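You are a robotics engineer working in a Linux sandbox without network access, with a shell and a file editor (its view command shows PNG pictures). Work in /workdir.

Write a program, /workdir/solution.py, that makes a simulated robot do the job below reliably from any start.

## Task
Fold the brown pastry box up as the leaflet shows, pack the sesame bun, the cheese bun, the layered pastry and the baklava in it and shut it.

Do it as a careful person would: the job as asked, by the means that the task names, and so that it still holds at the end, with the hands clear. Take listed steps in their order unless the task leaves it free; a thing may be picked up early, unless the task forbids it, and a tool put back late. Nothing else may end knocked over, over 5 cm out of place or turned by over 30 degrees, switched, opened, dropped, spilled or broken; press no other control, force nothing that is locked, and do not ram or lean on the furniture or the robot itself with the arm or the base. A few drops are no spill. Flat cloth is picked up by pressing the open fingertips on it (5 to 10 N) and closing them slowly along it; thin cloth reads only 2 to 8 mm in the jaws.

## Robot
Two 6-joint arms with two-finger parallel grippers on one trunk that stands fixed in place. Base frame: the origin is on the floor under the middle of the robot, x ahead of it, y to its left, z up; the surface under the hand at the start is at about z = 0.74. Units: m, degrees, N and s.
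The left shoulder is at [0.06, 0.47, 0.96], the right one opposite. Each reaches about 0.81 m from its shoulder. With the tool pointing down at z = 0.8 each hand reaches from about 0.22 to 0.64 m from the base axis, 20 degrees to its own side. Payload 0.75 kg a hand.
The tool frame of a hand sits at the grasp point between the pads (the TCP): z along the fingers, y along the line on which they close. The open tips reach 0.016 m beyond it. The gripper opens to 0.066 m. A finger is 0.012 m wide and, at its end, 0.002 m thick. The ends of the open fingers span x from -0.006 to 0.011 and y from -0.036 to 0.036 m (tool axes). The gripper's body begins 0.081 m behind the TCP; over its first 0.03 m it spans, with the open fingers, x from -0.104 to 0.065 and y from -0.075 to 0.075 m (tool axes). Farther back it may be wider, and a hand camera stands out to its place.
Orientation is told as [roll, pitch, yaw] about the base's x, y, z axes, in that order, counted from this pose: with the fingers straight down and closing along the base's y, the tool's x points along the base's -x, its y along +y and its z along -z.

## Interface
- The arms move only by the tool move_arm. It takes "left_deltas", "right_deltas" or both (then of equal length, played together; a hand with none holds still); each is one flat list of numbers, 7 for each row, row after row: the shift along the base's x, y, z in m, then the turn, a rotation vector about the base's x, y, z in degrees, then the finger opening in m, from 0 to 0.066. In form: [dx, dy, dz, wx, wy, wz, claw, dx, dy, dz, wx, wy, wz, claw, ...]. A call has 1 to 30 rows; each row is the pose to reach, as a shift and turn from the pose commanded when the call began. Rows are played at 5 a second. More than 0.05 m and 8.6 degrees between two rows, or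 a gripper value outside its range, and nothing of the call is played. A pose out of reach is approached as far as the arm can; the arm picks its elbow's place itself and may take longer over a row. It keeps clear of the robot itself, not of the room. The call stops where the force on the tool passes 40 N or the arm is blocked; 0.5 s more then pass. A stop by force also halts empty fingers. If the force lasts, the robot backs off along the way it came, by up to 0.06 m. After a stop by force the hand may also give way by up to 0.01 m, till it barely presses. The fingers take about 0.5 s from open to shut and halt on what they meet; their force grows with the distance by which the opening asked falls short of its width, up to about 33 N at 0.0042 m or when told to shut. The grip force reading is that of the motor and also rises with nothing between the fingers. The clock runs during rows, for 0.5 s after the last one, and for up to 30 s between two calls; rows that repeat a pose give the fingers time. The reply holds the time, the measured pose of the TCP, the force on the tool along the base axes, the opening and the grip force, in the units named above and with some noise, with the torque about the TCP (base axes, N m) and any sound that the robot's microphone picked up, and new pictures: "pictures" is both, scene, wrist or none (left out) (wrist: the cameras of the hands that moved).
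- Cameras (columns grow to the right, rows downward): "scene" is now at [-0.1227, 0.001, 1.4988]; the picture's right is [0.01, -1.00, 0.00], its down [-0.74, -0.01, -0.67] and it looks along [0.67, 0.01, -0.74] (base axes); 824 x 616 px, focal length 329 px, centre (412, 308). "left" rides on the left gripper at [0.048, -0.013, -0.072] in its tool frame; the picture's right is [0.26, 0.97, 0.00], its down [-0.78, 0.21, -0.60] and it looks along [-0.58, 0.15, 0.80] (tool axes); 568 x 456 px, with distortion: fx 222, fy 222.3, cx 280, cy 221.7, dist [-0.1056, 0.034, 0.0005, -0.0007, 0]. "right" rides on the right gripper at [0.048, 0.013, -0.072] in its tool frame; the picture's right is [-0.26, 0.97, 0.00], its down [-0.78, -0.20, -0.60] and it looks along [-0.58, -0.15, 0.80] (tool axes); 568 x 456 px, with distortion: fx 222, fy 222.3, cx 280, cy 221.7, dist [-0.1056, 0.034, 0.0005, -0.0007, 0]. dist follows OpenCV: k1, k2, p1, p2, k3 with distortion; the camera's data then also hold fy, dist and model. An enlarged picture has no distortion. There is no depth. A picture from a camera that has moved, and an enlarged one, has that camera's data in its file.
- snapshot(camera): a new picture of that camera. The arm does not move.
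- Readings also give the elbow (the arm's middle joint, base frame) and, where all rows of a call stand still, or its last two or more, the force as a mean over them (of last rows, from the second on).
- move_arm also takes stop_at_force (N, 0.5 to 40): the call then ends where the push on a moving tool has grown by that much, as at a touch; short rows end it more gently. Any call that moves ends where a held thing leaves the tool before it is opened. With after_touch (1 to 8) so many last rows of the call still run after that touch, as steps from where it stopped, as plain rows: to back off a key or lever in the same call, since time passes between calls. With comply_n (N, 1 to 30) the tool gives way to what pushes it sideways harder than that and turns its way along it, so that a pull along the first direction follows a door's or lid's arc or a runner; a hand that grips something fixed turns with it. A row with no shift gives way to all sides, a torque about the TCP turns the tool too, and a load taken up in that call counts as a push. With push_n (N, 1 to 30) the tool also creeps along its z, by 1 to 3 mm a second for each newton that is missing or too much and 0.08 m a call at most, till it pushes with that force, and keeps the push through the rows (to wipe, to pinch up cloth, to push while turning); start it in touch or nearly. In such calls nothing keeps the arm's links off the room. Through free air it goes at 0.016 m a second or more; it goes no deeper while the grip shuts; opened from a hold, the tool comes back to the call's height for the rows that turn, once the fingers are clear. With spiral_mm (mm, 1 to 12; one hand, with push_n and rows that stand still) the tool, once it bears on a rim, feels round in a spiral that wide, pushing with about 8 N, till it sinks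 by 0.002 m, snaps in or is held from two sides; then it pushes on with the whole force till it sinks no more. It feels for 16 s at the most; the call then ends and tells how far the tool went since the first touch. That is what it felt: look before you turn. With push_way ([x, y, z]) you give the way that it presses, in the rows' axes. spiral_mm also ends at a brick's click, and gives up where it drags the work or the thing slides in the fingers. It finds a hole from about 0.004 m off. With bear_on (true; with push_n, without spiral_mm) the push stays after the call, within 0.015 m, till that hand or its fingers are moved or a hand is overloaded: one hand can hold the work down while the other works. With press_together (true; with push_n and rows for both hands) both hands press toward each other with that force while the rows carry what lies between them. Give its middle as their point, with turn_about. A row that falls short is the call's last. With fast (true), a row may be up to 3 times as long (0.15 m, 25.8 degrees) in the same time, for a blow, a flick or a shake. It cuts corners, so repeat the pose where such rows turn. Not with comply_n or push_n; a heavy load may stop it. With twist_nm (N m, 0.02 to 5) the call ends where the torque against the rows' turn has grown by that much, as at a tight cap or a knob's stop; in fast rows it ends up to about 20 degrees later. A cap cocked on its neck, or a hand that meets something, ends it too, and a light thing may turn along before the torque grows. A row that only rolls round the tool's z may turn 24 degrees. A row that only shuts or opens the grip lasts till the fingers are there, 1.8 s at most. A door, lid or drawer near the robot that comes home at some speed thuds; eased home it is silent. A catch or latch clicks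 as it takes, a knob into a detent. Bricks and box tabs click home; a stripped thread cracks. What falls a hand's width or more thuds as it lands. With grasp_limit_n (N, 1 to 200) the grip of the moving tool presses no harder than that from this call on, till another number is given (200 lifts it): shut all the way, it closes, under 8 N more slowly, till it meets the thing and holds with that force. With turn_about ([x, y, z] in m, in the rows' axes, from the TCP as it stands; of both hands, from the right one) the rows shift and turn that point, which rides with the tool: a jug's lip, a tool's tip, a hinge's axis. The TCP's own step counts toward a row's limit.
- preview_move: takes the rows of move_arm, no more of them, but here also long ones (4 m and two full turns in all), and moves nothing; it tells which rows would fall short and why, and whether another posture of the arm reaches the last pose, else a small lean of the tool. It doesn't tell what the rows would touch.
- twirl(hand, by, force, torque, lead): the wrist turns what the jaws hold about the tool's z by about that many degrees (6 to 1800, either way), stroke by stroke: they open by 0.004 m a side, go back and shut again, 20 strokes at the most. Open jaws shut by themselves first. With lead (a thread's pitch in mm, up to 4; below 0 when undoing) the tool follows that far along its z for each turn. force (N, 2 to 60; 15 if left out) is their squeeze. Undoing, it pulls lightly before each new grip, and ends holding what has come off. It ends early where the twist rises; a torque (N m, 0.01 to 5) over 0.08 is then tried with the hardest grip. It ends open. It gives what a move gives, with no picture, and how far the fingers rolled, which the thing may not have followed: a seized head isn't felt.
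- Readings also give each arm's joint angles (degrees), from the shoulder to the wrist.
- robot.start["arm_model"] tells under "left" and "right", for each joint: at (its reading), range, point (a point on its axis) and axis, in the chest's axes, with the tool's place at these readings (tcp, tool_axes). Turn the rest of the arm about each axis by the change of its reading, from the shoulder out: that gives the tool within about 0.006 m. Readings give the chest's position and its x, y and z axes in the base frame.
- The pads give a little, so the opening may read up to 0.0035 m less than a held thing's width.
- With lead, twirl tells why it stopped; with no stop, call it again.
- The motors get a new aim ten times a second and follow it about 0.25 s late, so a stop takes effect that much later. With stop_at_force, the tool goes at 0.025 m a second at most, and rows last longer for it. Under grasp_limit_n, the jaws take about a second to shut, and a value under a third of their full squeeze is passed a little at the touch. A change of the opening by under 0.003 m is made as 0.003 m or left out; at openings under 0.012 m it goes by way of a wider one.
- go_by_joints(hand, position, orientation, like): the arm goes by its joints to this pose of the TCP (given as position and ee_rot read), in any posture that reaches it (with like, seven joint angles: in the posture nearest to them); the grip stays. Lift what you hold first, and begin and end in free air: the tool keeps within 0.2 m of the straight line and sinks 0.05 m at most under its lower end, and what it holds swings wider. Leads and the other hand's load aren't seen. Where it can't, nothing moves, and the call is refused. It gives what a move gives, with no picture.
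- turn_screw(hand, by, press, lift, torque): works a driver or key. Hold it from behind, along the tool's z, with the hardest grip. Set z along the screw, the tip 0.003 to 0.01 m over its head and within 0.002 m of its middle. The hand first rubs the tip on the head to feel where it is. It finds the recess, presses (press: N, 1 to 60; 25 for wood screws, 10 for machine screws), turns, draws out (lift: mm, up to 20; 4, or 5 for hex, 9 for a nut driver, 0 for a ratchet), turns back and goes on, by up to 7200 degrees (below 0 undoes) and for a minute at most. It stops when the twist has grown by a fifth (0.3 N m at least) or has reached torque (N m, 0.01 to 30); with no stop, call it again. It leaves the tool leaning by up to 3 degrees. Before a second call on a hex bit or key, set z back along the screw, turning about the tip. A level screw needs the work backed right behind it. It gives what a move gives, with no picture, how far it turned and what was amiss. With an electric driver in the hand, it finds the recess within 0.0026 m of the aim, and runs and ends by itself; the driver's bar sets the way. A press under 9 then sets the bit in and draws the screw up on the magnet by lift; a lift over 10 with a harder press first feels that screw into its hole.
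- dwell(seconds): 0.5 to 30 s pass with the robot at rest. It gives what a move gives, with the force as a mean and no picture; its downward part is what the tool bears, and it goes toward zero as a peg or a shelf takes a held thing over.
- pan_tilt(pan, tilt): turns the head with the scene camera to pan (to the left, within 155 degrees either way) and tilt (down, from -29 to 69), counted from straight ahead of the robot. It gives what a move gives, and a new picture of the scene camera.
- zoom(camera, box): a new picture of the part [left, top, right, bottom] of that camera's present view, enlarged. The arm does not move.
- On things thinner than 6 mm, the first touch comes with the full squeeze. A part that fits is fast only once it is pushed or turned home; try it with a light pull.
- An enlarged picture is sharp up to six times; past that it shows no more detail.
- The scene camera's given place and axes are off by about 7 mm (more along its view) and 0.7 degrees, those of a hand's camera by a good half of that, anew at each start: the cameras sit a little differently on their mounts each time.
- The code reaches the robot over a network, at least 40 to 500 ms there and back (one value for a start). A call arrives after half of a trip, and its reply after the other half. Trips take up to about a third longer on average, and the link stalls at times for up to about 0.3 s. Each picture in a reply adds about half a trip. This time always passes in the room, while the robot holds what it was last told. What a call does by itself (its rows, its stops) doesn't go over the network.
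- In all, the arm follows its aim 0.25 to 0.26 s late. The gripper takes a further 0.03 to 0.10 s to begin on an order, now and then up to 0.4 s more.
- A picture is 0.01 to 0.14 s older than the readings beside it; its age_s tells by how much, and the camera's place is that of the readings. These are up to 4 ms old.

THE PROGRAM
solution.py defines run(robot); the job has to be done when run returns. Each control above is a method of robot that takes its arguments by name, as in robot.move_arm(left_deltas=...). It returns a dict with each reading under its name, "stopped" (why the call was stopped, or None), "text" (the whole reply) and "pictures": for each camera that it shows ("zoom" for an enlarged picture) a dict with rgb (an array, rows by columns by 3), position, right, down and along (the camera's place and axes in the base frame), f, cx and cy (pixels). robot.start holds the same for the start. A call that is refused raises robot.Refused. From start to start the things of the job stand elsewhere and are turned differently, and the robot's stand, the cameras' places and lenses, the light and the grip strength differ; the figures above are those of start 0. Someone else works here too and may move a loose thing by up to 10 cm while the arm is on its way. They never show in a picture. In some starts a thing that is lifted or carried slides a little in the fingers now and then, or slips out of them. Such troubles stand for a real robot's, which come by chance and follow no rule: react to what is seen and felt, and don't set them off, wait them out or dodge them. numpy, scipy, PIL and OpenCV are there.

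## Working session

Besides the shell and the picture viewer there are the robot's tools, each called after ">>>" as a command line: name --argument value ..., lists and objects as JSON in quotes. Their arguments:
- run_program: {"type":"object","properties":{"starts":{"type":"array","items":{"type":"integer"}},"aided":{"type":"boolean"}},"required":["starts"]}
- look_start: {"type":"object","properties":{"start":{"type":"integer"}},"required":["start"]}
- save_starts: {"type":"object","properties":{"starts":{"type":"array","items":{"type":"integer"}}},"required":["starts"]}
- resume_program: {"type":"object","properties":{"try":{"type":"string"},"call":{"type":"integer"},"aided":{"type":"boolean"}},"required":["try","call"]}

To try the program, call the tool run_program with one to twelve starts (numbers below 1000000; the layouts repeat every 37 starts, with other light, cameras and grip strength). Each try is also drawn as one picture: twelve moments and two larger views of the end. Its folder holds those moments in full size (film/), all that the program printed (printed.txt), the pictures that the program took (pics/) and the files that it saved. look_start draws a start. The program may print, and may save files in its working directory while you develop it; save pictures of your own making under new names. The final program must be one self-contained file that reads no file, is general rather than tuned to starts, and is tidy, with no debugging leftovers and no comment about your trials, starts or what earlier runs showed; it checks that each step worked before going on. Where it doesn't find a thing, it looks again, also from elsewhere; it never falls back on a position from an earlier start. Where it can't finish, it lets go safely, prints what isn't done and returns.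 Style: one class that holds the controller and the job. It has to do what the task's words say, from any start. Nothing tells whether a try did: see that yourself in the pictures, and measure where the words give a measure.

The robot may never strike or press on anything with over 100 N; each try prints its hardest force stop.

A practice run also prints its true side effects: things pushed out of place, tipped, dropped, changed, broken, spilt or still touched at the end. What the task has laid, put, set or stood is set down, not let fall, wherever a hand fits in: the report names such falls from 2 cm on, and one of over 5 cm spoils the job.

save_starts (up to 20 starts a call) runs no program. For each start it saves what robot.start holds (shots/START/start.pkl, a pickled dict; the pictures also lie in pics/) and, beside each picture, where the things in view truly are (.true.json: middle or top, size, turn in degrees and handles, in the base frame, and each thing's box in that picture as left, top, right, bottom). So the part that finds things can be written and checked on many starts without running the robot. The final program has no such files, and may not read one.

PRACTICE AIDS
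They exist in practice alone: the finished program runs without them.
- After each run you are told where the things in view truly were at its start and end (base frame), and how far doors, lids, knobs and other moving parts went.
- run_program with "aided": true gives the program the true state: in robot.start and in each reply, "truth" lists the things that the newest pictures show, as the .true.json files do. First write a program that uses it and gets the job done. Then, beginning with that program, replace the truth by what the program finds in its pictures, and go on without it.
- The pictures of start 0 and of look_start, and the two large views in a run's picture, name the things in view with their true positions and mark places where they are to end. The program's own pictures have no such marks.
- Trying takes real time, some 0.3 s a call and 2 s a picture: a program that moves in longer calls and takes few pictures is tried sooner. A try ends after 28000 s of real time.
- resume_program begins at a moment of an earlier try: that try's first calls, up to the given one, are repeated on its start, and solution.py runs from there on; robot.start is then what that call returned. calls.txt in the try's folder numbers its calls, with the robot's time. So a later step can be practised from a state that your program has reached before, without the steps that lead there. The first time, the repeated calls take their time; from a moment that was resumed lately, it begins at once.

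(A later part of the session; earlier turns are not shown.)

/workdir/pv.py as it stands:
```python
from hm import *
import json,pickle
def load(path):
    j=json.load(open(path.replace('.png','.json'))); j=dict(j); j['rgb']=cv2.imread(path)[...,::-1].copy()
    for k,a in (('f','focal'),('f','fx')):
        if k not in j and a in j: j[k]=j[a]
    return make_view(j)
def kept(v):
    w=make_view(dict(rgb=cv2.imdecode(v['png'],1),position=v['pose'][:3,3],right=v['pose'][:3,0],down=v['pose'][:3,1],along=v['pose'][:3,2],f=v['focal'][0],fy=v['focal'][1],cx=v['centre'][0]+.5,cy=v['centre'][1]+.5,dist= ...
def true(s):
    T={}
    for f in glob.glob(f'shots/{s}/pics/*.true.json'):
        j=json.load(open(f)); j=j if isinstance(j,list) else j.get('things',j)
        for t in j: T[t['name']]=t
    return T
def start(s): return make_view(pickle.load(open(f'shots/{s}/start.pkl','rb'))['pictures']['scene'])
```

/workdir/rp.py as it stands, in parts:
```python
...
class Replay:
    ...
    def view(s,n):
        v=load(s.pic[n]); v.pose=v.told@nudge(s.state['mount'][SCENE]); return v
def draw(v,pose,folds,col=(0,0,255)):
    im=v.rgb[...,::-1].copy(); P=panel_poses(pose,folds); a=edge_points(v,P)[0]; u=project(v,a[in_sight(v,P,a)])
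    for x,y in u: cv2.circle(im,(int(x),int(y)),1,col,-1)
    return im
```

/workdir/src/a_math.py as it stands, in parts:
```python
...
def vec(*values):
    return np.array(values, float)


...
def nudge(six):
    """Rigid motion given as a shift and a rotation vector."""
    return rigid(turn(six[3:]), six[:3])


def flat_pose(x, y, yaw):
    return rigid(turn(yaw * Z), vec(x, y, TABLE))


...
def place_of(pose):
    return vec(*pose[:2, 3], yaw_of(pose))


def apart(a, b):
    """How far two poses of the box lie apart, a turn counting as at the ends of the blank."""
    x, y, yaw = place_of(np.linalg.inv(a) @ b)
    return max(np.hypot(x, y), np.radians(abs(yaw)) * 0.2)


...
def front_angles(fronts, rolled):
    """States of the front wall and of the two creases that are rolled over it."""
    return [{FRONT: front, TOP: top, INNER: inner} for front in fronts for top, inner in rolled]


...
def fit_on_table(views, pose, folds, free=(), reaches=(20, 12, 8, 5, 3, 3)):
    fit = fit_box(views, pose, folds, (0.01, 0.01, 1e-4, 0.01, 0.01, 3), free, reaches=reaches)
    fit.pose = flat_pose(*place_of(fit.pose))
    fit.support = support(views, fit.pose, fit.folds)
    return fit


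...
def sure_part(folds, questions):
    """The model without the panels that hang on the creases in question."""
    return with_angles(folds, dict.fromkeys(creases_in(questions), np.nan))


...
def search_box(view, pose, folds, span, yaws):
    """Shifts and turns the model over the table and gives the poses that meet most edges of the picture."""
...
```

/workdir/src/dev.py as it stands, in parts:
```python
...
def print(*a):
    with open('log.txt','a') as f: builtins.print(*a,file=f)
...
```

```bash
cd /workdir && sed -n 331,620p src/d_job.py; cat src/dev.py ex/full.py mk2.py lg3.sh
```

```text
    def crease_back_wall(self):
        """Tips the empty tray against the flat lid, so that the lid stands off the table afterwards."""
        self.questions = [lid_angles(0, 45)]
        self.bring_to(self.station((0.35, 0.335, 0.37), (0.15, 0.135, 0.17)), 0.02)
        self.grip_wall(**self.on_front_wall(0))
        self.move({LEFT: [self.on_front_wall(tilt) for tilt in range(5, 66, 5)]}, hold=8)
        self.move({LEFT: [self.on_front_wall(tilt) for tilt in (*range(60, 5, -5), 7, 4, 2, 0)]})
        self.release_wall()
        self.folds[BACK] = 17
        self.check()

    def hold_front_wall(self):
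        if not self.pressing(RIGHT):
            self.bring_to(self.station((0.35, 0.335, 0.37), (0.14, 0.13, 0.16)), 0.024)
            self.press_down(RIGHT, 0, -0.087, self.leaning(0, -30, -90), 16, 0.06, height=WALL + CARD)
            self.look()

    def behind_lid(self, rise, reach, lean):
        """A fingertip on the outer face of the lid, with the back wall as far up as it goes before the lid bends."""
        back = min(rise, np.interp(rise, (0, 20, 100), (0, 12, 90)))
        T = panel_poses(self.box, with_angles(self.folds, {BACK: back, LID: rise - back}))[LID]
        return dict(p=apply(T, vec(0, LID_START + reach, -CARD / 2)), R=self.leaning(0, lean, 0))

    def raise_lid(self):
        """Gets a finger under the lid and pushes it over until the back wall stands."""
        self.questions = [lid_angles(0, 100)]
        self.hold_front_wall()
        rest = np.clip(self.rise() - 5, 6, 30)
        start = self.behind_lid(rest, 0.245, 30)
        self.hover(LEFT, start["p"], start["R"], FULL_GAP, 1)
        stages = ((rest + 2, 0.215, 30), (rest + 14, 0.205, 30), (48, 0.195, 30), (58, 0.18, 25), (72, 0.165, 12),
                  (86, 0.16, 0), (100, 0.16, 0), (115, 0.165, 0), (126, 0.165, 0))
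        rising = [self.behind_lid(*stage) for stage in stages]
        self.move({LEFT: rising})
        self.move({RIGHT: [dict(push=NONE), dict(p=self.at(0, -0.09, 0.075)), dict(p=self.at(0, -0.2, 0.12))]})
        closing = [self.behind_lid(rise, 0.165, 0) for rise in (135, 145, 155)]
        self.move({LEFT: closing}, hold=12)
        self.move({LEFT: closing[::-1] + rising[:3:-1]})
        self.move({LEFT: dict(p=self.hands[LEFT].p - 0.085 * self.hands[LEFT].R[:, 2])})
        self.folds[[BACK, LID]] = 44, 30
        self.check(LEFT, RIGHT)

    def raise_back_wall(self):
        self.until(lambda: self.rise() > 10, self.crease_back_wall, 3, "the back wall does not take a crease")
        self.until(lambda: self.rise() > 60, self.raise_lid, 4, "the back wall does not stay up")

    def on_wing(self, e, angle, slant, back=0.0):
        """Jaws that straddle a wing from above, slanted away from the lid."""
        c, s = cos_sin(slant)
        along, point = vec(-e * s, -c, 0), vec(e * (LID_X + np.interp(slant, (20, 45), (0.028, 0.035))), 0.285, 0)
        return self.on_panel(WING[e], {WING[e]: angle}, point - along * back, along, -e * Z)

    def fold_wing(self, e):
        """A first, steep grip folds the wing most of the way; only a slanted one can take it nearly flat."""
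        self.questions = lid_angles(max(self.rise() - 20, 0), self.rise() + 20), angles_of(WING[e], -12, 114), angles_of(FLAP, -60, 30)
        self.hold_front_wall()
        rest = self.folds[WING[e]]
        slant, top, force = (20, 136, 20) if rest < 55 else (45, 162, 200)
        self.hover(LEFT, **self.on_wing(e, rest, slant, 0.042), gap=0.04 if rest < 55 else 0.03)
        self.move({LEFT: [self.on_wing(e, rest, slant), dict(gap=0.0)]}, step=0.02, hold=4, grasp_limit_n=force)
        self.move({LEFT: [self.on_wing(e, angle, slant) for angle in np.linspace(rest, top, 18)[1:]]}, twist=8.2, hold=12)
        sprung = 0.555 * top
        back = [self.on_wing(e, angle, slant) for angle in np.linspace(top, sprung, 10)[1:]]
        self.move({LEFT: back + [dict(gap=0.016), {}, self.on_wing(e, sprung, slant, 0.045)]}, twist=8.2)
        self.folds[WING[e]] = sprung
        self.check(LEFT)

    def fold_wings(self):
        for e in (-1, 1):
            self.until(lambda: self.folds[WING[e]] > 87, lambda: self.fold_wing(e), 6, "a wing does not stay folded")

    def on_flap(self, angle, back=0.0):
        """Jaws that straddle the flap from its edge; they lower the lid as they turn, to spare the wrist."""
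        lowered = {panel: np.interp(angle, (60, 120), (self.folds[panel], low)) for panel, low in ((BACK, 28), (LID, 8))}
        return self.on_panel(FLAP, {FLAP: angle, **lowered}, vec(0, LID_END + 0.026 + back, 0), -Y, -Z)

    def bend_flap(self):
        self.questions = lid_angles(15, 85), angles_of(FLAP, -60, 114)
        self.hold_front_wall()
        rest = min(self.folds[FLAP], 70)
        self.hover(LEFT, **self.on_flap(rest, 0.04), gap=0.04)
        self.move({LEFT: [self.on_flap(rest), dict(gap=0.0)]}, step=0.02, hold=4, grasp_limit_n=200)
        self.move({LEFT: [self.on_flap(angle) for angle in np.linspace(rest, 146, 24)[1:]]}, twist=8.2, hold=12)
        back = [self.on_flap(angle) for angle in np.linspace(146, 80, 9)[1:]]
        self.move({LEFT: back + [dict(gap=0.03), {}, self.on_flap(80, 0.04)]}, twist=8.2)
        self.folds[[FLAP, BACK]] = 82, 28
        self.check(LEFT)

    def fold_flap(self):
        self.until(lambda: self.folds[FLAP] > 70, self.bend_flap, 4, "the flap does not stay folded")
        self.park(RIGHT)

    # ------------------------------------------------------------ packing

    def lies_in_box(self, pastry):
        return np.abs(self.in_box(vec(*pastry.xy, TABLE))[:2]).max() < SIDE_X - 0.012

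    def count_pastries(self):
        """Finds the pastries: first in and beside the box, then farther off, then with the right hand's camera."""
        def add(view, middle, span):
            for pastry in find_pastries(view, middle, span):
                same = [other for other in found if other.kind is pastry.kind or np.linalg.norm(other.xy - pastry.xy) < 0.035]
                if len(same) < 1 + (pastry.kind is BUN) and all(np.linalg.norm(other.xy - pastry.xy) > 0.035 for other in found):
                    found.append(pastry)

        found, areas = [], [(self.at(0, 0), 0.075), (vec(0.42, -0.22), 0.24), (vec(0.42, 0.05), 0.24), (vec(0.65, -0.2), 0.24)]
        for middle, span in areas:
            if len(found) < 4:
                add(self.area_view(middle, span), middle, span)
        for middle in (self.at(0, -0.02), self.at(0, -0.18), vec(0.3, -0.15), vec(0.3, -0.3), vec(0.48, -0.25)):
            if len(found) < 4:
                spot = vec(*middle[:2], TABLE + 0.14)
                self.travel({RIGHT: dict(p=spot, R=self.reaching(RIGHT, [spot], -90, (0, -15)), gap=FULL_GAP)}, hold=2)
                add(self.hand_view(RIGHT), middle, 0.09)
        return found

    def free_place(self, pastry, packed):
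        """The pastry's own place in the box or, if another has come to lie there, the roomiest one."""
        def room(xy):
            sizes = [(other.kind.width + pastry.kind.width, other.kind.length + pastry.kind.length) for other in packed]
            return min([(np.abs(self.in_box(vec(*other.xy, TABLE))[:2] - xy) - np.array(size) / 2).max()
                        for other, size in zip(packed, sizes)] + [0.008])

        own = [xy for kind, xy in PLACES_IN_BOX if kind is pastry.kind]
        limit = vec(0.057, 0.068) - vec(pastry.kind.width, pastry.kind.length) / 2
        grid = [limit * (x, y) for x in np.linspace(-1, 1, 9) for y in np.linspace(-1, 1, 13)]
        return max(own + grid, key=lambda xy: room(xy) - 0.05 * min(np.linalg.norm(xy - spot) for spot in own))

    def carry_path(self, pastry, place, R, swing, tip_by):
        """Waypoints from a grasp to the place in the box: low over the table, and high only over the wall."""
        start, end = vec(*pastry.xy, TABLE + 0.012), self.at(*place, 0.013 + 0.03 * abs(np.sin(np.radians(tip_by))))
        axis = unit(np.cross(Z, shoulder(RIGHT) - start))
        near = np.abs(self.in_box(start)[:2]).max() < 0.16
        before = self.at(place[0] / 2, -0.15, 0.056 + 0.026 * near)
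        path = [dict(p=start + (before[2] - start[2]) * Z * up, R=turn(tip_by * axis) @ turn(swing * Z) @ R) for up in (0, 1)]
        path += [dict(p=before + (path[1]["p"] - before) * left, R=turn(tip_by * left * axis) @ turn(swing * left * Z) @ R)
                 for left in np.linspace(1, 0, 9)[1:]]
        return path + [dict(p=vec(*p[:2], TABLE + 0.082), R=R) for p in (before, end)] + [dict(p=end, R=R)]

    def plan_carry(self, pastry, place):
        """Of the ways that the arm can go, the one that tips the pastry and turns the joints least."""
        options, spot = [], self.at(*place, 0.013)
        for facing in (90, -90):
            for lean in (0, 8, 16, 24):
                R = self.reaching(RIGHT, [spot, spot + 0.07 * Z], facing, (0, -lean), 0.592)
                for swing in (pastry.yaw - yaw_of(self.box)) % 180 + np.arange(-360, 360, 180):
                    for tip_by in (0, 7, -7, 14, -14, 21, 28):
                        path = self.carry_path(pastry, place, R, swing, tip_by)
                        postures = [self.posture(RIGHT, row["p"], row["R"], 0.05) for row in path]
                        if any(q is None for q in postures) or min(-row["R"][2, 2] for row in path) < cos_sin(33)[0]:
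                            continue
                        steps = np.degrees(np.abs(np.diff(postures, axis=0)))
                        if steps.max() < 60 and np.abs(postures)[:, 5].max() < np.radians(165) and all(
                                clear_of_platform(row["p"], row["R"]) and wrist_reach(RIGHT, row["p"], row["R"]) < 0.594 for row in path):
                            options.append((abs(tip_by) + steps.sum() / 100 + lean / 10, R, swing, tip_by))
                            break
        if not options:
            raise Setback(f"the {pastry.kind.name} is out of reach")
        return min(options, key=lambda option: option[0])[1:]

    def look_down_on(self, pastry, grasp, height):
        """The pastry as the hand's camera sees it from above the grasp."""
        self.move({RIGHT: dict(p=grasp["p"] + height * Z, R=grasp["R"])}, hold=2)
        self.settle(RIGHT)
        for seen in find_pastries(self.hand_view(RIGHT), pastry.xy, 0.02):
            if seen.kind is pastry.kind:
                return seen
        raise Setback(f"the {pastry.kind.name} is no longer where it was")

    def pack_one(self, pastry, place):
        R, swing, tip_by = self.plan_carry(pastry, place)
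        grasp = self.carry_path(pastry, place, R, swing, tip_by)[0]
        self.hover(RIGHT, grasp["p"] + 0.088 * Z, grasp["R"], FULL_GAP)
        for height in (0.075, 0.04):
            seen = self.look_down_on(pastry, grasp, height)
            pastry, swing = seen, swing + (seen.yaw - pastry.yaw + 90) % 180 - 90
            grasp, *path, end = self.carry_path(pastry, place, R, swing, tip_by)
        self.move({RIGHT: [dict(grasp, p=grasp["p"] + 0.035 * Z), grasp]}, step=0.012, hold=1)
        self.move({RIGHT: dict(gap=0.0)}, hold=6, grasp_limit_n=2.5)
        if self.gap(RIGHT) < 0.6 * pastry.kind.width:
            raise Setback(f"the jaws missed the {pastry.kind.name}")
        self.hands[RIGHT].trim = np.zeros(6)
        self.move({RIGHT: path}, carrying=True, hold=1)
        self.settle(RIGHT)
        if self.gap(RIGHT) < 0.5 * pastry.kind.width:
            raise Setback(f"the {pastry.kind.name} has slipped out")
        self.move({RIGHT: end}, step=0.015, hold=2, carrying=True)
        self.move({RIGHT: dict(gap=pastry.kind.width + 0.006)}, hold=2)
        self.move({RIGHT: dict(p=end["p"] + 0.08 * Z)}, step=0.02)

    def pack_next(self):
        """Packs the next pastry in the task's order: the redder bun has the sesame."""
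        self.bring_to(self.station((0.35, 0.33, 0.36), (0.1, 0.08, 0.115)), 0.01)
        self.check(LEFT, RIGHT)
        pastries = self.count_pastries()
        self.packed = [pastry for pastry in pastries if self.lies_in_box(pastry)]
        waiting = [pastry for pastry in pastries if not self.lies_in_box(pastry)]
        if waiting:
            pastry = min(waiting, key=lambda p: (-p.kind.width, -p.redness))
            self.pack_one(pastry, self.free_place(pastry, self.packed))
        elif len(pastries) < 4:
            raise Setback("a pastry is not in sight")

    def pack(self):
        self.questions = [lid_angles(max(self.rise() - 12, 0), self.rise() + 12)]
        self.until(lambda: len(self.packed) == 4, self.pack_next, 14, "not all four pastries are in the box")

    # ------------------------------------------------------------ shutting

    def against(self, panel, angles, y, R, off=0.0):
        """The edges of both fingertips on the outer face of the lid or the flap."""
        T = panel_poses(self.box, with_angles(self.folds, angles))[panel]
        return dict(p=apply(T, vec(0, y, -CARD / 2 - off - TIP_HALF_WIDTH * abs(R[:, 0] @ T[:3, 2]))), R=R)

    def on_lid(self, back, lid, reach, lean=15, off=0.0):
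        return self.against(LID, {BACK: back, LID: lid}, LID_START + reach, self.leaning(0, lean, 90), off)

    def before_flap(self, lid, angle, reach=0.034, off=0.0):
        return self.against(FLAP, {BACK: 90, LID: lid, FLAP: angle}, LID_END + reach, self.leaning(0, -50, -90), off)

    def close_lid(self):
        """The left hand stands the back wall up and lowers the lid; the right one stops the tray, then tucks the flap in."""
        self.questions = [lid_angles(15, 186)]
        self.bring_to(self.station((0.35, 0.33, 0.36), (0.1, 0.08, 0.115)), 0.02)
        self.hover(RIGHT, self.at(0, -0.108, 0.03), self.leaning(0, -50, -90), 0.05, watch=True)
        self.move({RIGHT: dict(p=self.at(0, -0.0975, 0.03))}, hold=1)
        back, lid = self.folds[[BACK, LID]]
        start = self.on_lid(back, lid, 0.15, 60, 0.02)
        self.hover(LEFT, start["p"] - 0.05 * start["R"][:, 2], start["R"], 0.04)
        self.hands[LEFT].trim = np.zeros(6)
        stages = [(back, lid, 0.13, 60), (45, 25, 0.1, 50), (58, 28, 0.07, 40), (68, 28, 0.04, 32), (80, 30, 0.025, 25),
                  (90, 32, 0.025, 20), (90, 32, 0.025, 20), (90, 45, 0.03), (90, 52, 0.05), (90, 60, 0.09), (90, 68, 0.12)]
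        self.move({LEFT: [start] + [self.on_lid(*stage) for stage in stages if stage[0] >= back]}, step=0.02, hold=1)
        self.expect_lid_to_yield()
        self.settle(LEFT)
        self.move({LEFT: {}}, hold=1)
        self.folds[[BACK, LID]] = 90, 68
        self.look(angles_of(LID, 54, 81))
        self.move({RIGHT: [dict(p=self.at(0, -0.115, 0.035)), dict(p=self.at(0, -0.125, 0.08)), self.before_flap(68, 78, off=0.008)]},
                  step=0.02, hold=1)
        self.settle(RIGHT)
        self.move({RIGHT: [self.before_flap(68, angle) for angle in (80, 90, 100, 110, 120)]}, step=0.008, hold=1)
        self.move({LEFT: [self.on_lid(90, angle, 0.12) for angle in (72, 76, 80)],
                   RIGHT: [self.before_flap(72, 120), self.before_flap(76, 120, 0.027)]}, step=0.005, hold=1)
        self.move({RIGHT: [dict(p=self.at(0, -0.11, 0.075)), dict(p=self.at(0, -0.15, 0.12))]})
        self.move({LEFT: [self.on_lid(90, angle, 0.15) for angle in (85, 90)]}, step=0.005, hold=2)
        self.expect_lid_to_yield()
        self.move({LEFT: [self.on_lid(90, 91, 0.15), dict(push=-5 * Z), dict(push=-10 * Z)]}, step=0.005, hold=6)
        self.move({LEFT: [dict(push=NONE), self.on_lid(90, 82, 0.15)]}, step=0.003, hold=2)
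        self.folds[[BACK, LID, FLAP]] = 90, 91, 90
        self.check(LEFT, RIGHT)

    def expect_lid_to_yield(self):
        if self.miss(LEFT)[2] > 0.012:
            raise Setback("the lid has landed on a wall")

    def shut(self):
        self.until(lambda: self.rise() > 175, self.close_lid, 5, "the lid does not stay shut")

    # ------------------------------------------------------------ the job

    def get_ready(self):
        self.until(lambda: self.room is not None, self.calibrate, 3, "the flat box could not be measured")

    def steps(self):
        return (("finding the box", self.get_ready), ("raising the sides", self.raise_sides), ("folding the ears in", self.fold_ears),
                ("building the front wall", self.build_front_wall), ("raising the back wall", self.raise_back_wall),
                ("folding the wings", self.fold_wings), ("folding the flap", self.fold_flap),
                ("packing the pastries", self.pack), ("shutting the lid", self.shut))

    def run(self):
        steps = self.steps()
        for k, (_, step) in enumerate(steps):
            try:
                step()
            except Setback as setback:
                self.let_go()
                print(f"Stopped, as {setback}. Not done: {', '.join(name for name, _ in steps[k:])}.")
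                return
        print("The box is folded, packed and shut.")


def run(robot):
    PastryBoxJob(robot).run()


# ======================= DEV ONLY
import pickle, base64, builtins, sys, traceback, time
np.set_printoptions(precision=1,suppress=True,linewidth=220)
def print(*a):
    with open('log.txt','a') as f: builtins.print(*a,file=f)
TN={'front wall':FRONT,'wall top':TOP,'inner wall':INNER,'back wall':BACK,'lid':LID,'lid flap':FLAP,'right side':7,'left side':8,'right lid wing':9,'left lid wing':10,'right front ear':11,'right back ear':12,'left front ear':13,'left back ear':14}
SN=['B','fw','top','in','bw','lid','flap','S+','S-','W+','W-','E+f','E+b','E-f','E-b']
class Dev(PastryBoxJob):
    def __init__(s,robot):
        s.n=0; s.T={}; s.quiet=False
        if STATE:
            import zlib; d=pickle.loads(zlib.decompress(base64.b64decode(STATE))); s.__dict__.update(d); s.robot=robot; s.reading={**s.reading,**robot.start}
        else: super().__init__(robot)
        s.note(robot.start)
    def mark(s,name):
        d={k:v for k,v in s.__dict__.items() if k not in('robot',)}
        d['reading']={k:v for k,v in s.reading.items() if k not in('pictures','truth')}; d['head']={**s.head,'rgb':np.zeros_like(s.head['rgb'])[:,:,:3]}
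        import zlib
        open('state_%s.txt'%name,'w').write('%d %s'%(s.n,base64.b64encode(zlib.compress(pickle.dumps(d))).decode())); print('=====',name,'call',s.n,'t',s.reading['t'])
    def note(s,r):
        for t in r.get('truth') or []: s.T[t['name'].replace('brown pastry box ','')]={**t,'n':s.n}
    def call(s,control,**kw):
        s.n+=1; r=super().call(control,**kw); s.note(r)
        snd=[l for l in r['text'].split('\n') if 'sound' in l.lower() or 'click' in l.lower()]
        if snd: print('SOUND',snd)
        if r.get('stopped') or 'short' in r['text']: print('STOPPED',r.get('stopped'),[l for l in r['text'].split('\n') if 'short' in l])
        return r
    def move(s,paths,**kw):
        try: return super().move(paths,**kw)
        finally:
            fr=sys._getframe(1)
            if not s.quiet and s.box is not None and fr.f_code.co_name not in('park','lift','calibrate','travel'): s.show('%s:%d'%(fr.f_code.co_name,fr.f_lineno),paths)
    def show(s,tag,hs=MIRROR):
        for h in hs:
            A=s.box[:3,:3]; print(f'[{s.n}]',tag,h[0],'B',s.in_box(s.tip(h))*1000,'err',s.miss(h)@A*1000,'F',np.array(s.reading[h+'_ft_force'])@A,'g %.1f'%(s.gap(h)*1000),'q',np.round(np.degrees(s.joints(h))).astype(int))
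    def truth(s,tag='',fit=None):
        b=s.T.get('brown pastry box',{}); yaw=turn_between(s.box[:3,:3],np.eye(3))[2]
        print('  >',tag,'[%d]'%s.n,'true',b.get('centre'),b.get('yaw'),'tilt',b.get('tilt'),'est-true',(s.box[:2,3]-b['centre'][:2])*1000 if b else s.box[:2,3]*1000,'%.1f'%yaw,'q %.2f'%fit.quality if fit else '',
          ' '.join('%s=%.*f%s%s'%(SN[i],int(i in (1,2,3)),s.T[k]['now'],'' if s.T[k]['n']>=s.n-2 else '?','' if s.T[k]['now']==s.folds[i] else '/%.0f'%s.folds[i]) for k,i in TN.items() if k in s.T and (abs(s.T[k]['now'])>0.9 or abs(s.folds[i])>.9)))
    def resync(s,h):
        p=s.hands[h].sent[0]; super().resync(h)
        if s.hands[h].sent[0] is not p: print('RESYNC',h,(s.hands[h].sent[0]-p)*1e3)
    def true_fold(s,i): return s.T[[k for k in TN if TN[k]==i][0]]['now']
    def cheat(s):
        for k,i in TN.items():
            if k in s.T: s.folds[i]=s.T[k]['now']
    def look(s,*a,**kw):
        fit=super().look(*a,**kw); s.truth('look:'+sys._getframe(1).f_code.co_name,fit); return fit
    def peek(s,tag=''):
        v=s.box_view(); s.cheat()
        b=s.T.get('brown pastry box',{})
        fit=fit_box([v],s.box,s.folds,(0.02,0.02,1e-4,.01,.01,5),reaches=(30,20,12,8,5,3,3))
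        if fit.quality>.5: s.box=flat_pose(*fit.pose[:2,3],turn_between(fit.pose[:3,:3],np.eye(3))[2])
        s.truth(tag,fit)
    def glance(s,tag=''):
        s.box_view(); s.truth(tag)
    def measure_shot(s,view,fit):
        print('shot',view.camera,'q %.2f hits %d'%(fit.quality,fit.hits),None if view.q is None else np.round(np.degrees(view.q))); return PastryBoxJob.measure_shot(view,fit)
    def solve_calibration(s,shots):
        s.sol=None; r=super().solve_calibration(shots); s.sol=(r.cost,np.sqrt(np.diag(np.linalg.inv(r.jac.T@r.jac))),np.linalg.norm(r.fun[30:].reshape(-1,6),axis=1)); return r
    def count_pastries(s):
        f=super().count_pastries()
        print('  pastries',[(p.kind.name[:3],'%.2f'%p.match,'r%.2f'%p.redness,s.near(p)) for p in f]); return f
    def look_down_on(s,*a):
        p=super().look_down_on(*a); print('  down',p.kind.name,'%.2f'%p.match,s.near(p)); return p
    def near(s,p):
        c=[(np.linalg.norm(p.xy-t['centre'][:2]),k,t) for k,t in s.T.items() if k in('sesame bun','cheese bun','layered pastry','baklava')]
        if not c: return np.round(s.in_box(vec(*p.xy,TABLE))[:2]*1000)
        _,k,t=min(c,key=lambda x:x[0]); return '%s %s dyaw %.0f B%s'%(k[:3],(p.xy-t['centre'][:2])*1000,(p.yaw-t['yaw']+90)%180-90,s.in_box(np.array(t['centre']))*1000)
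    def plan_carry(s,*a):
        r=super().plan_carry(*a); print('  carry',a[0].kind.name,a[1]*1000,'swing %.0f tip %d'%r[1:],'tool',r[0][:,2]*100); return r
    def bring_to(s,goal,*a):
        print('  bring_to',goal*(1000,1000,1),'from',place_of(s.box)*(1000,1000,1)); super().bring_to(goal,*a)
    def calibrate(s):
        super().calibrate(); print('cal cost %.1f'%s.sol[0],s.sol[2])
        for h in MIRROR: print(h,np.degrees(s.joint_offset[h]),s.mount[h]*[1e3,1e3,1e3,1,1,1])
        print('scene',s.mount[SCENE]*[1e3,1e3,1e3,1,1,1]); s.truth('cal')
def run(robot):
    b=Dev(robot)
    try: experiment(b)
    except Exception: print(traceback.format_exc())
def close_up(b,hand,pt,half,name):
    v=b.hand_view(hand); c=np.clip(project(v,pt[None])[0],half+1,np.array([567,455])-half)
    r=b.call('zoom',camera=hand,box=[int(c[0]-half),int(c[1]-half*.8),int(c[0]+half),int(c[1]+half*.8)])
    cv2.imwrite(name,(255*(r['pictures']['zoom']['rgb'][::-1,::-1,2::-1]/255)**.5).astype(np.uint8))
def experiment(b):
    steps=b.steps()
    for i in range(getattr(b,'k',0),len(steps)):
        b.k=i; b.mark('s%d'%i)
        try: steps[i][1]()
        except Setback as e:
            print('FAILED',steps[i][0],e); b.let_go(); b.glance('end'); return
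    b.k=len(steps); b.mark('end'); b.glance('end'); print('DONE t',b.reading['t'])
import sys,glob
# mk2.py EXP [RUN STAGE]
parts=sorted(glob.glob('src/[a-z]_*.py'))+['src/dev.py','ex/%s.py'%sys.argv[1]]; st='None'
if len(sys.argv)>2:
    d=glob.glob('runs/%s*'%sys.argv[2])[0]; n,b=open('%s/state_%s.txt'%(d,sys.argv[3])).read().split(); st=repr(b); print('resume',d,'call',n)
open('solution.py','w').write(''.join(open(p).read() for p in parts)+'STATE=%s\n'%st)
#!/bin/bash
# lg3.sh RUNGLOB [hide-regex] [width]
for d in /workdir/runs/$1*; do echo "#### $d"; grep -Ev "^shot|^left|^right|^scene${2:+|$2}" $d/log.txt | sed -E 's/ +/ /g; s/\[ /[/g' | cut -c1-${3:-200}; done
```

```bash
cd /workdir && cat rp.py t28.py dry.py t24.py; ls runs | tail -30; nproc
```

```text
# dev: replay looks of a run offline.  R=Replay('071_start7'); R.view(call) ; R.truth(call)
from pv import *
import re,base64,zlib
SN=['B','fw','top','in','bw','lid','flap','S+','S-','W+','W-','E+f','E+b','E-f','E-b']
class Replay:
    def __init__(s,run):
        s.d=d=glob.glob('runs/%s*'%run)[0]; calls=[l.split() for l in open(d+'/calls.txt')]
        z=[int(c[0]) for c in calls if c[3]=='zoom']; pics=sorted(glob.glob(d+'/pics/*_zoom.png')); s.pic=dict(zip(z[-len(pics):],pics))
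        st=sorted(glob.glob(d+'/state_s[1-9].txt'))[0]; s.state=pickle.loads(zlib.decompress(base64.b64decode(open(st).read().split()[1])))
        s.looks={}
        for l in open(d+'/log.txt'):
            m=re.match(r'\s+> (\S*) \[(\d+)\] true \[(.*?)\] (\S+)',l)
            if m:
                f=np.zeros(15); e=np.zeros(15)
                for k,a,b in re.findall(r' (\S+?)=([-\d.]+)\??(?:/([-\d]+))?',l): f[SN.index(k)]=float(a); e[SN.index(k)]=float(b or a)
                s.looks[int(m[2])]=(m[1],flat_pose(*eval(m[3])[:2],float(m[4])),f,e)
    def view(s,n):
        v=load(s.pic[n]); v.pose=v.told@nudge(s.state['mount'][SCENE]); return v
def draw(v,pose,folds,col=(0,0,255)):
    im=v.rgb[...,::-1].copy(); P=panel_poses(pose,folds); a=edge_points(v,P)[0]; u=project(v,a[in_sight(v,P,a)])
    for x,y in u: cv2.circle(im,(int(x),int(y)),1,col,-1)
    return im
from rp import *
import time
R=Replay('071_start7')
Q=[front_angles(range(39, 97, 3), [(top, inner) for top in (5, 30, 55, 75, 90) for inner in range(5, 110, 10)])]
ims=[]
for n in (239,256,283,304,322):
    _,pose,f,e=R.looks[n]; v=R.view(n); e=with_angles(e,{1:90,2:75,3:103}); t0=time.time()
    for off in ((0,0,0),(0,.008,2),(.02,-.02,4)):
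        fit=fit_on_table([v],flat_pose(*place_of(pose)+off),sure_part(e,Q)); print(n,off,'q %.2f'%fit.quality,(place_of(fit.pose)-place_of(pose))*(1e3,1e3,1))
        if off[1]==0: good=fit
    t0=time.time(); fit=fit_state([v],good.pose,e,Q); print('   state q %.2f'%fit.quality,fit.folds[1:4],f[1:4],'%.1fs'%(time.time()-t0)); ims.append(draw(v,fit.pose,fit.folds))
cv2.imwrite('m.png',np.vstack([np.hstack(ims[:2]),np.hstack(ims[2:4])]))
# dev: dry run with an ideal robot; reports reach, joint ranges, hand-hand and platform distances
from hm import *
import sys
class Dry(PastryBoxJob):
    def __init__(s,place,folds={}):
        s.joint_offset={h:np.zeros(6) for h in MIRROR}; s.box=flat_pose(*place); s.folds=with_angles(np.zeros(15),folds) if folds else np.zeros(15)
        s.room=lambda p: np.ones(len(p)); s.clicks=2; s.packed=[]; s.questions=(); s.hands={}; s.log=[]
        for h in MIRROR:
            s.hands[h]=st=SimpleNamespace(finger=0,lag=np.zeros(6),trim=np.zeros(6),p=vec(0.3,-0.52*MIRROR[h],1.03),R=s.leaning(0,0,45,False),gap=.066,push=NONE)
            st.q=s.posture(h,st.p,st.R,st.gap)
    def joints(s,h): return s.hands[h].q
    def gap(s,h): return max(s.hands[h].gap,.04*(s.hands[h].gap==0))
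    def tip(s,h): return s.hands[h].p.copy()
    def resync(s,h): pass
    def look(s,*a,**k): pass
    def bring_to(s,*a): pass
    def station(s,*a): pass
    def play(s,*a,**k): pass
    def move(s,paths,step=.03,twist=7,hold=0,**k):
        paths={h:[p] if isinstance(p,dict) else p for h,p in paths.items()}; rows=s.spread_out(paths,step,twist)
        f=sys._getframe(1); tag=f.f_code.co_name+':%d'%f.f_lineno
        for k in range(len(list(rows.values())[0])):
            for h in rows:
                st=s.hands[h]; r=rows[h][k]; q=inverse(h,r['p']-r['R']@s.tip_in_tool(h,r['gap']),r['R'],st.q)
                vars(st).update(r)
                if q is not None: st.q=q
            C={h:cloud(st.p,st.R,st.gap,st.finger)[::3] for h,st in s.hands.items()}
            d=dist(C[LEFT],C[RIGHT]) if np.linalg.norm(s.hands[LEFT].p-s.hands[RIGHT].p)<.4 else .3
            for h in rows:
                st=s.hands[h]; c=C[h]; pl=np.hypot(np.maximum(c[:,0]-PLATFORM_X,0),np.maximum(c[:,2]-PLATFORM_Z,0)).min()
                s.log.append((tag,h,wrist_reach(h,st.p+0,st.R) if 0 else np.linalg.norm(st.p-st.R@s.tip_in_tool(h,st.gap)-st.R[:,2]*WRIST_TO_TCP-shoulder(h)),d,pl,*np.degrees(st.q)))
    def report(s,name):
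        for h in MIRROR:
            L=[l for l in s.log if l[1]==h]
            if not L: continue
            A=np.array([l[2:] for l in L]); w=lambda i:L[i][0]
            print('%-14s'%name,h[0],'reach %.3f..%.3f(%s)'%(A[:,0].min(),A[:,0].max(),w(A[:,0].argmax())),'hands %.0f(%s)'%(A[:,1].min()*1e3,w(A[:,1].argmin())),'plat %.0f'%(A[:,2].min()*1e3),'J2 %d J3 %d J4 %d..%d J5 %d..%d J6 %d..%d'%(A[:,4].min(),A[:,5].max(),A[:,6].min(),A[:,6].max(),A[:,7].min(),A[:,7].max(),A[:,8].min(),A[:,8].max()))
def dry(name,place,folds,f):
    b=Dry(place,folds)
    try: f(b)
    except Setback as e: print(name,place,'SETBACK',e)
    b.report('%s %.3f %.3f'%(name,*place[:2])); return b
SIDES={7:94,8:94,11:-40,12:-40,13:-40,14:-40}; EARS={7:92,8:92,11:88,12:88,13:88,14:88}; TRAY={**EARS,1:90,2:90,3:90}
from dry import *
dry('far',(.355,.17,0),{},lambda b:b.raise_side(1))
for p in ((.35,.15,0),(.35,.12,0),(.37,.16,0)):
  dry('back',p,TRAY,lambda b:b.raise_back_wall())
  for bw,lid in ((38,24),(44,30),(52,34)):
    dry('wings%d'%bw,p,{**TRAY,4:bw,5:lid},lambda b:b.fold_wings())
  dry('flap',p,{**TRAY,4:44,5:30,9:92,10:92,6:-36},lambda b:b.fold_flap())
052_start7
053_start7
054_start7
055_start7
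056_start7
057_start7
058_start7
059_start7
060_start7
061_start7
062_start7
063_start7
064_start7
065_start7
066_start7
067_start7
068_start7
069_start7
070_start1
070_start12
070_start13
070_start14
070_start16
070_start17
070_start18
070_start3
070_start4
070_start6
071_start1
071_start7
2
```

```bash
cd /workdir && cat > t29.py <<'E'
from rp import *
import time
R=Replay('071_start7')
Q=[front_angles(range(39, 97, 3), [(top, inner) for top in (5, 30, 55, 75, 90) for inner in range(5, 110, 10)])]
rng=np.random.default_rng(0)
def A(v,p,s): return fit_on_table([v],p,s)
def B(v,p,s):
    starts=[p]+search_box(v,p,s,0.03,range(-8,9,2))[:2]
    return max((fit_on_table([v],q,s,reaches=(8,5,3,3)) for q in starts),key=lambda f:f.support)
def C(v,p,s):
    f=fit_on_table([v],p,s)
    starts=[f.pose@nudge(vec(x,y,0,0,0,0)) for x,y in ((.008,0),(-.008,0),(0,.008),(0,-.008))]
    return max([f]+[fit_on_table([v],q,s,reaches=(8,5,3,3)) for q in starts],key=lambda f:f.support)
ns=[n for n in sorted(R.looks) if n in R.pic and n>60][::3]
for n in ns:
    tag,pose,f,e=R.looks[n]; v=R.view(n); s=sure_part(e,Q) if n>185 else e
    ref=fit_on_table([v],pose,sure_part(f,Q) if n>185 else f,reaches=(8,5,3,3)); line='%d %-22s ref %s q%.2f |'%(n,tag,np.round((place_of(ref.pose)-place_of(pose))*(1e3,1e3,1),1),ref.quality)
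    offs=[rng.uniform(-1,1,3)*(.015,.015,5) for _ in range(4)]
    for M in (A,B,C):
        t0=time.time(); r=[M(v,flat_pose(*place_of(ref.pose)+o),s) for o in offs]
        line+=' '+M.__name__+' '+' '.join('%.0f(%.2f)'%(apart(x.pose,ref.pose)*1e3,x.quality) for x in r)+' %.1fs |'%((time.time()-t0)/4)
    print(line,flush=True)
E
python3 t29.py
```

```text
61 look:bring_to          ref [ 0.9 -0.7 -0.7] q0.98 | A 0(0.98) 0(0.98) 0(0.98) 0(0.98) 0.1s | B 1(0.82) 0(0.98) 0(0.98) 0(0.98) 0.5s | C 0(0.98) 0(0.98) 0(0.98) 0(0.98) 0.2s |
85 look:check             ref [ 0.8 -0.6 -0.5] q0.96 | A 0(0.95) 0(0.95) 0(0.95) 0(0.95) 0.1s | B 0(0.92) 0(0.95) 1(0.79) 0(0.95) 0.5s | C 0(0.96) 0(0.96) 0(0.96) 0(0.96) 0.2s |
92 look:bring_to          ref [ 1.1 -1.5 -1.1] q0.95 | A 0(0.95) 0(0.95) 0(0.95) 0(0.95) 0.1s | B 1(0.89) 1(0.97) 1(0.92) 0(0.96) 0.5s | C 1(0.96) 1(0.96) 1(0.97) 1(0.96) 0.2s |
98 look:bring_to          ref [ 1.6 -1.9 -0.4] q0.98 | A 0(0.95) 0(0.95) 0(0.95) 0(0.95) 0.1s | B 0(0.95) 0(0.96) 0(0.96) 1(0.97) 0.5s | C 1(0.96) 1(0.96) 1(0.96) 1(0.96) 0.2s |
110 look:take_stock        ref [ 1.6 -1.8 -1. ] q0.94 | A 0(0.97) 0(0.96) 0(0.90) 0(0.94) 0.1s | B 0(0.96) 0(0.93) 0(0.90) 0(0.90) 0.6s | C 0(0.97) 0(0.96) 0(0.90) 0(0.97) 0.3s |
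117 look:bring_to          ref [ 1.2 -1.9 -0.7] q0.94 | A 0(0.94) 0(0.94) 0(0.97) 0(0.97) 0.1s | B 0(0.94) 0(0.94) 0(0.95) 0(0.94) 0.5s | C 0(0.96) 0(0.97) 0(0.97) 0(0.97) 0.2s |
133 look:check             ref [ 0.7 -1.6 -0.7] q0.87 | A 0(0.90) 0(0.90) 0(0.90) 0(0.90) 0.1s | B 0(0.90) 0(0.90) 2(0.88) 0(0.92) 0.6s | C 0(0.94) 0(0.94) 0(0.94) 0(0.94) 0.2s |
145 look:check             ref [ 0.8 -1.7 -0.9] q0.87 | A 0(0.88) 0(0.88) 0(0.89) 0(0.88) 0.1s | B 0(0.92) 0(0.89) 0(0.89) 0(0.87) 0.6s | C 0(0.91) 0(0.88) 0(0.92) 0(0.88) 0.3s |
157 look:check             ref [ 1.2 -1.8 -0.9] q0.86 | A 0(0.93) 0(0.89) 0(0.89) 0(0.88) 0.1s | B 0(0.89) 1(0.81) 0(0.87) 0(0.88) 0.5s | C 0(0.93) 0(0.93) 0(0.92) 0(0.93) 0.2s |
180 look:check             ref [ 1.  -1.4 -1.1] q0.91 | A 0(0.88) 0(0.88) 0(0.88) 0(0.88) 0.1s | B 0(0.87) 0(0.87) 0(0.88) 0(0.88) 0.5s | C 0(0.88) 0(0.94) 0(0.93) 0(0.93) 0.2s |
189 look:bring_to          ref [ 0.9 -1.4 -0.8] q0.91 | A 8(0.63) 0(0.86) 0(0.85) 0(0.86) 0.1s | B 0(0.86) 0(0.86) 0(0.84) 0(0.90) 0.5s | C 1(0.84) 0(0.87) 0(0.86) 0(0.86) 0.2s |
195 look:bring_to          ref [ 1.  -0.8 -0.9] q0.86 | A 0(0.88) 0(0.88) 0(0.89) 0(0.88) 0.1s | B 0(0.87) 0(0.87) 0(0.88) 0(0.88) 0.5s | C 0(0.90) 0(0.90) 0(0.89) 0(0.88) 0.2s |
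209 look:bring_to          ref [ 0.7 -1.1 -1.1] q0.89 | A 0(0.83) 0(0.82) 0(0.87) 0(0.83) 0.1s | B 0(0.82) 0(0.86) 0(0.81) 0(0.86) 0.5s | C 0(0.83) 0(0.82) 0(0.87) 0(0.83) 0.2s |
215 look:bring_to          ref [ 1.1 -0.7 -1.1] q0.89 | A 0(0.84) 0(0.85) 0(0.86) 0(0.84) 0.1s | B 0(0.85) 0(0.85) 0(0.85) 0(0.91) 0.6s | C 0(0.91) 0(0.85) 0(0.90) 0(0.91) 0.2s |
229 look:bring_to          ref [ 0.8 -1.4 -1.2] q0.82 | A 0(0.84) 0(0.84) 0(0.84) 0(0.84) 0.1s | B 0(0.85) 0(0.85) 0(0.85) 0(0.85) 0.5s | C 0(0.86) 1(0.86) 1(0.86) 0(0.86) 0.2s |
256 look:take_stock        ref [ 0.2 -0.2 -0.3] q0.72 | A 1(0.75) 1(0.74) 12(0.49) 1(0.75) 0.1s | B 1(0.76) 1(0.76) 1(0.76) 1(0.75) 0.6s | C 1(0.75) 1(0.74) 1(0.76) 1(0.75) 0.2s |
268 look:bring_to          ref [-0.5 -1.  -1.3] q0.68 | A 4(0.61) 2(0.74) 5(0.53) 4(0.61) 0.1s | B 2(0.71) 1(0.72) 1(0.66) 5(0.54) 0.5s | C 2(0.70) 1(0.63) 2(0.72) 2(0.76) 0.2s |
286 look:confirm_box       ref [-0.3 -0.8 -0.6] q0.77 | A 7(0.68) 7(0.68) 7(0.67) 2(0.72) 0.1s | B 2(0.62) 1(0.72) 1(0.73) 7(0.67) 0.5s | C 7(0.68) 7(0.68) 7(0.67) 2(0.72) 0.2s |
304 look:check             ref [-0.7 -0.7 -1.2] q0.76 | A 3(0.67) 8(0.64) 1(0.73) 3(0.67) 0.1s | B 3(0.68) 6(0.61) 2(0.69) 4(0.60) 0.6s | C 3(0.67) 8(0.64) 9(0.64) 3(0.67) 0.2s |
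322 look:check             ref [-0.5 -0.4 -0.7] q0.80 | A 1(0.74) 1(0.74) 1(0.75) 1(0.74) 0.1s | B 1(0.75) 2(0.80) 9(0.64) 1(0.75) 0.5s | C 9(0.63) 9(0.64) 9(0.64) 9(0.63) 0.2s |
```

```bash
cd /workdir && cat > t30.py <<'E'
from rp import *
R=Replay('071_start7')
Q=[front_angles(range(39, 97, 3), [(top, inner) for top in (5, 30, 55, 75, 90) for inner in range(5, 110, 10)])]
ims=[]
for n in (286,322):
    tag,pose,f,e=R.looks[n]; v=R.view(n); s=sure_part(e,Q); print(n,f,e)
    fs=[fit_on_table([v],flat_pose(*place_of(pose)+(x,y,0)),s,reaches=(8,5,3,3)) for x in (-.008,0,.008) for y in (-.008,0,.008)]
    for g in fs: print((place_of(g.pose)-place_of(pose))*(1e3,1e3,1),'q %.2f sup %.1f hits %.1f'%(g.quality,g.support,g.hits))
    ims.append(np.hstack([draw(v,fs[4].pose,s),draw(v,max(fs,key=lambda g:apart(g.pose,pose)).pose,s)]))
cv2.imwrite('m.png',np.vstack(ims))
E
python3 t30.py
```

```text
286 [ 0.  51.8 56.6 31.7  0.   0.   0.  90.  90.   0.   0.  87.  69.  87.  71. ] [ 0. 41. 47. 49.  0.  0.  0. 91. 87.  0.  0. 87. 87. 87. 88.]
[ 0.5 -0.9 -0.5] q 0.74 sup 144.5 hits 255.7
[ 0.5 -0.9 -0.5] q 0.72 sup 144.5 hits 250.4
[ 0.8  7.3 -0.1] q 0.68 sup 153.0 hits 247.5
[ 0.5 -1.  -0.5] q 0.72 sup 144.4 hits 251.4
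[ 0.5 -0.9 -0.5] q 0.72 sup 144.5 hits 249.7
[ 0.9  7.2 -0.1] q 0.66 sup 151.7 hits 241.1
[ 0.5 -1.  -0.5] q 0.72 sup 144.4 hits 250.4
[ 0.5 -0.9 -0.5] q 0.72 sup 144.5 hits 249.1
[ 1.   7.2 -0.1] q 0.66 sup 152.2 hits 240.7
322 [ 0.  52.2 56.5 30.7  0.   0.   0.  90.  92.   0.   0.  87.  69.  89.  71. ] [ 0. 40. 48. 47.  0.  0.  0. 91. 87.  0.  0. 87. 87. 87. 88.]
[ 0.4 -0.4 -0.5] q 0.75 sup 183.5 hits 314.2
[ 0.4 -0.3 -0.5] q 0.75 sup 183.6 hits 315.4
[ 1.1  9.1 -0.2] q 0.64 sup 185.5 hits 281.1
[ 0.5 -0.4 -0.5] q 0.75 sup 183.6 hits 314.2
[ 0.5 -0.3 -0.5] q 0.75 sup 183.7 hits 315.0
[ 1.3  8.9 -0.2] q 0.65 sup 187.3 hits 282.3
[ 0.8 -0.4 -0.5] q 0.76 sup 183.0 hits 318.1
[ 0.7 -0.3 -0.5] q 0.75 sup 183.1 hits 315.1
[ 1.3  8.6 -0.2] q 0.63 sup 189.1 hits 274.6
```

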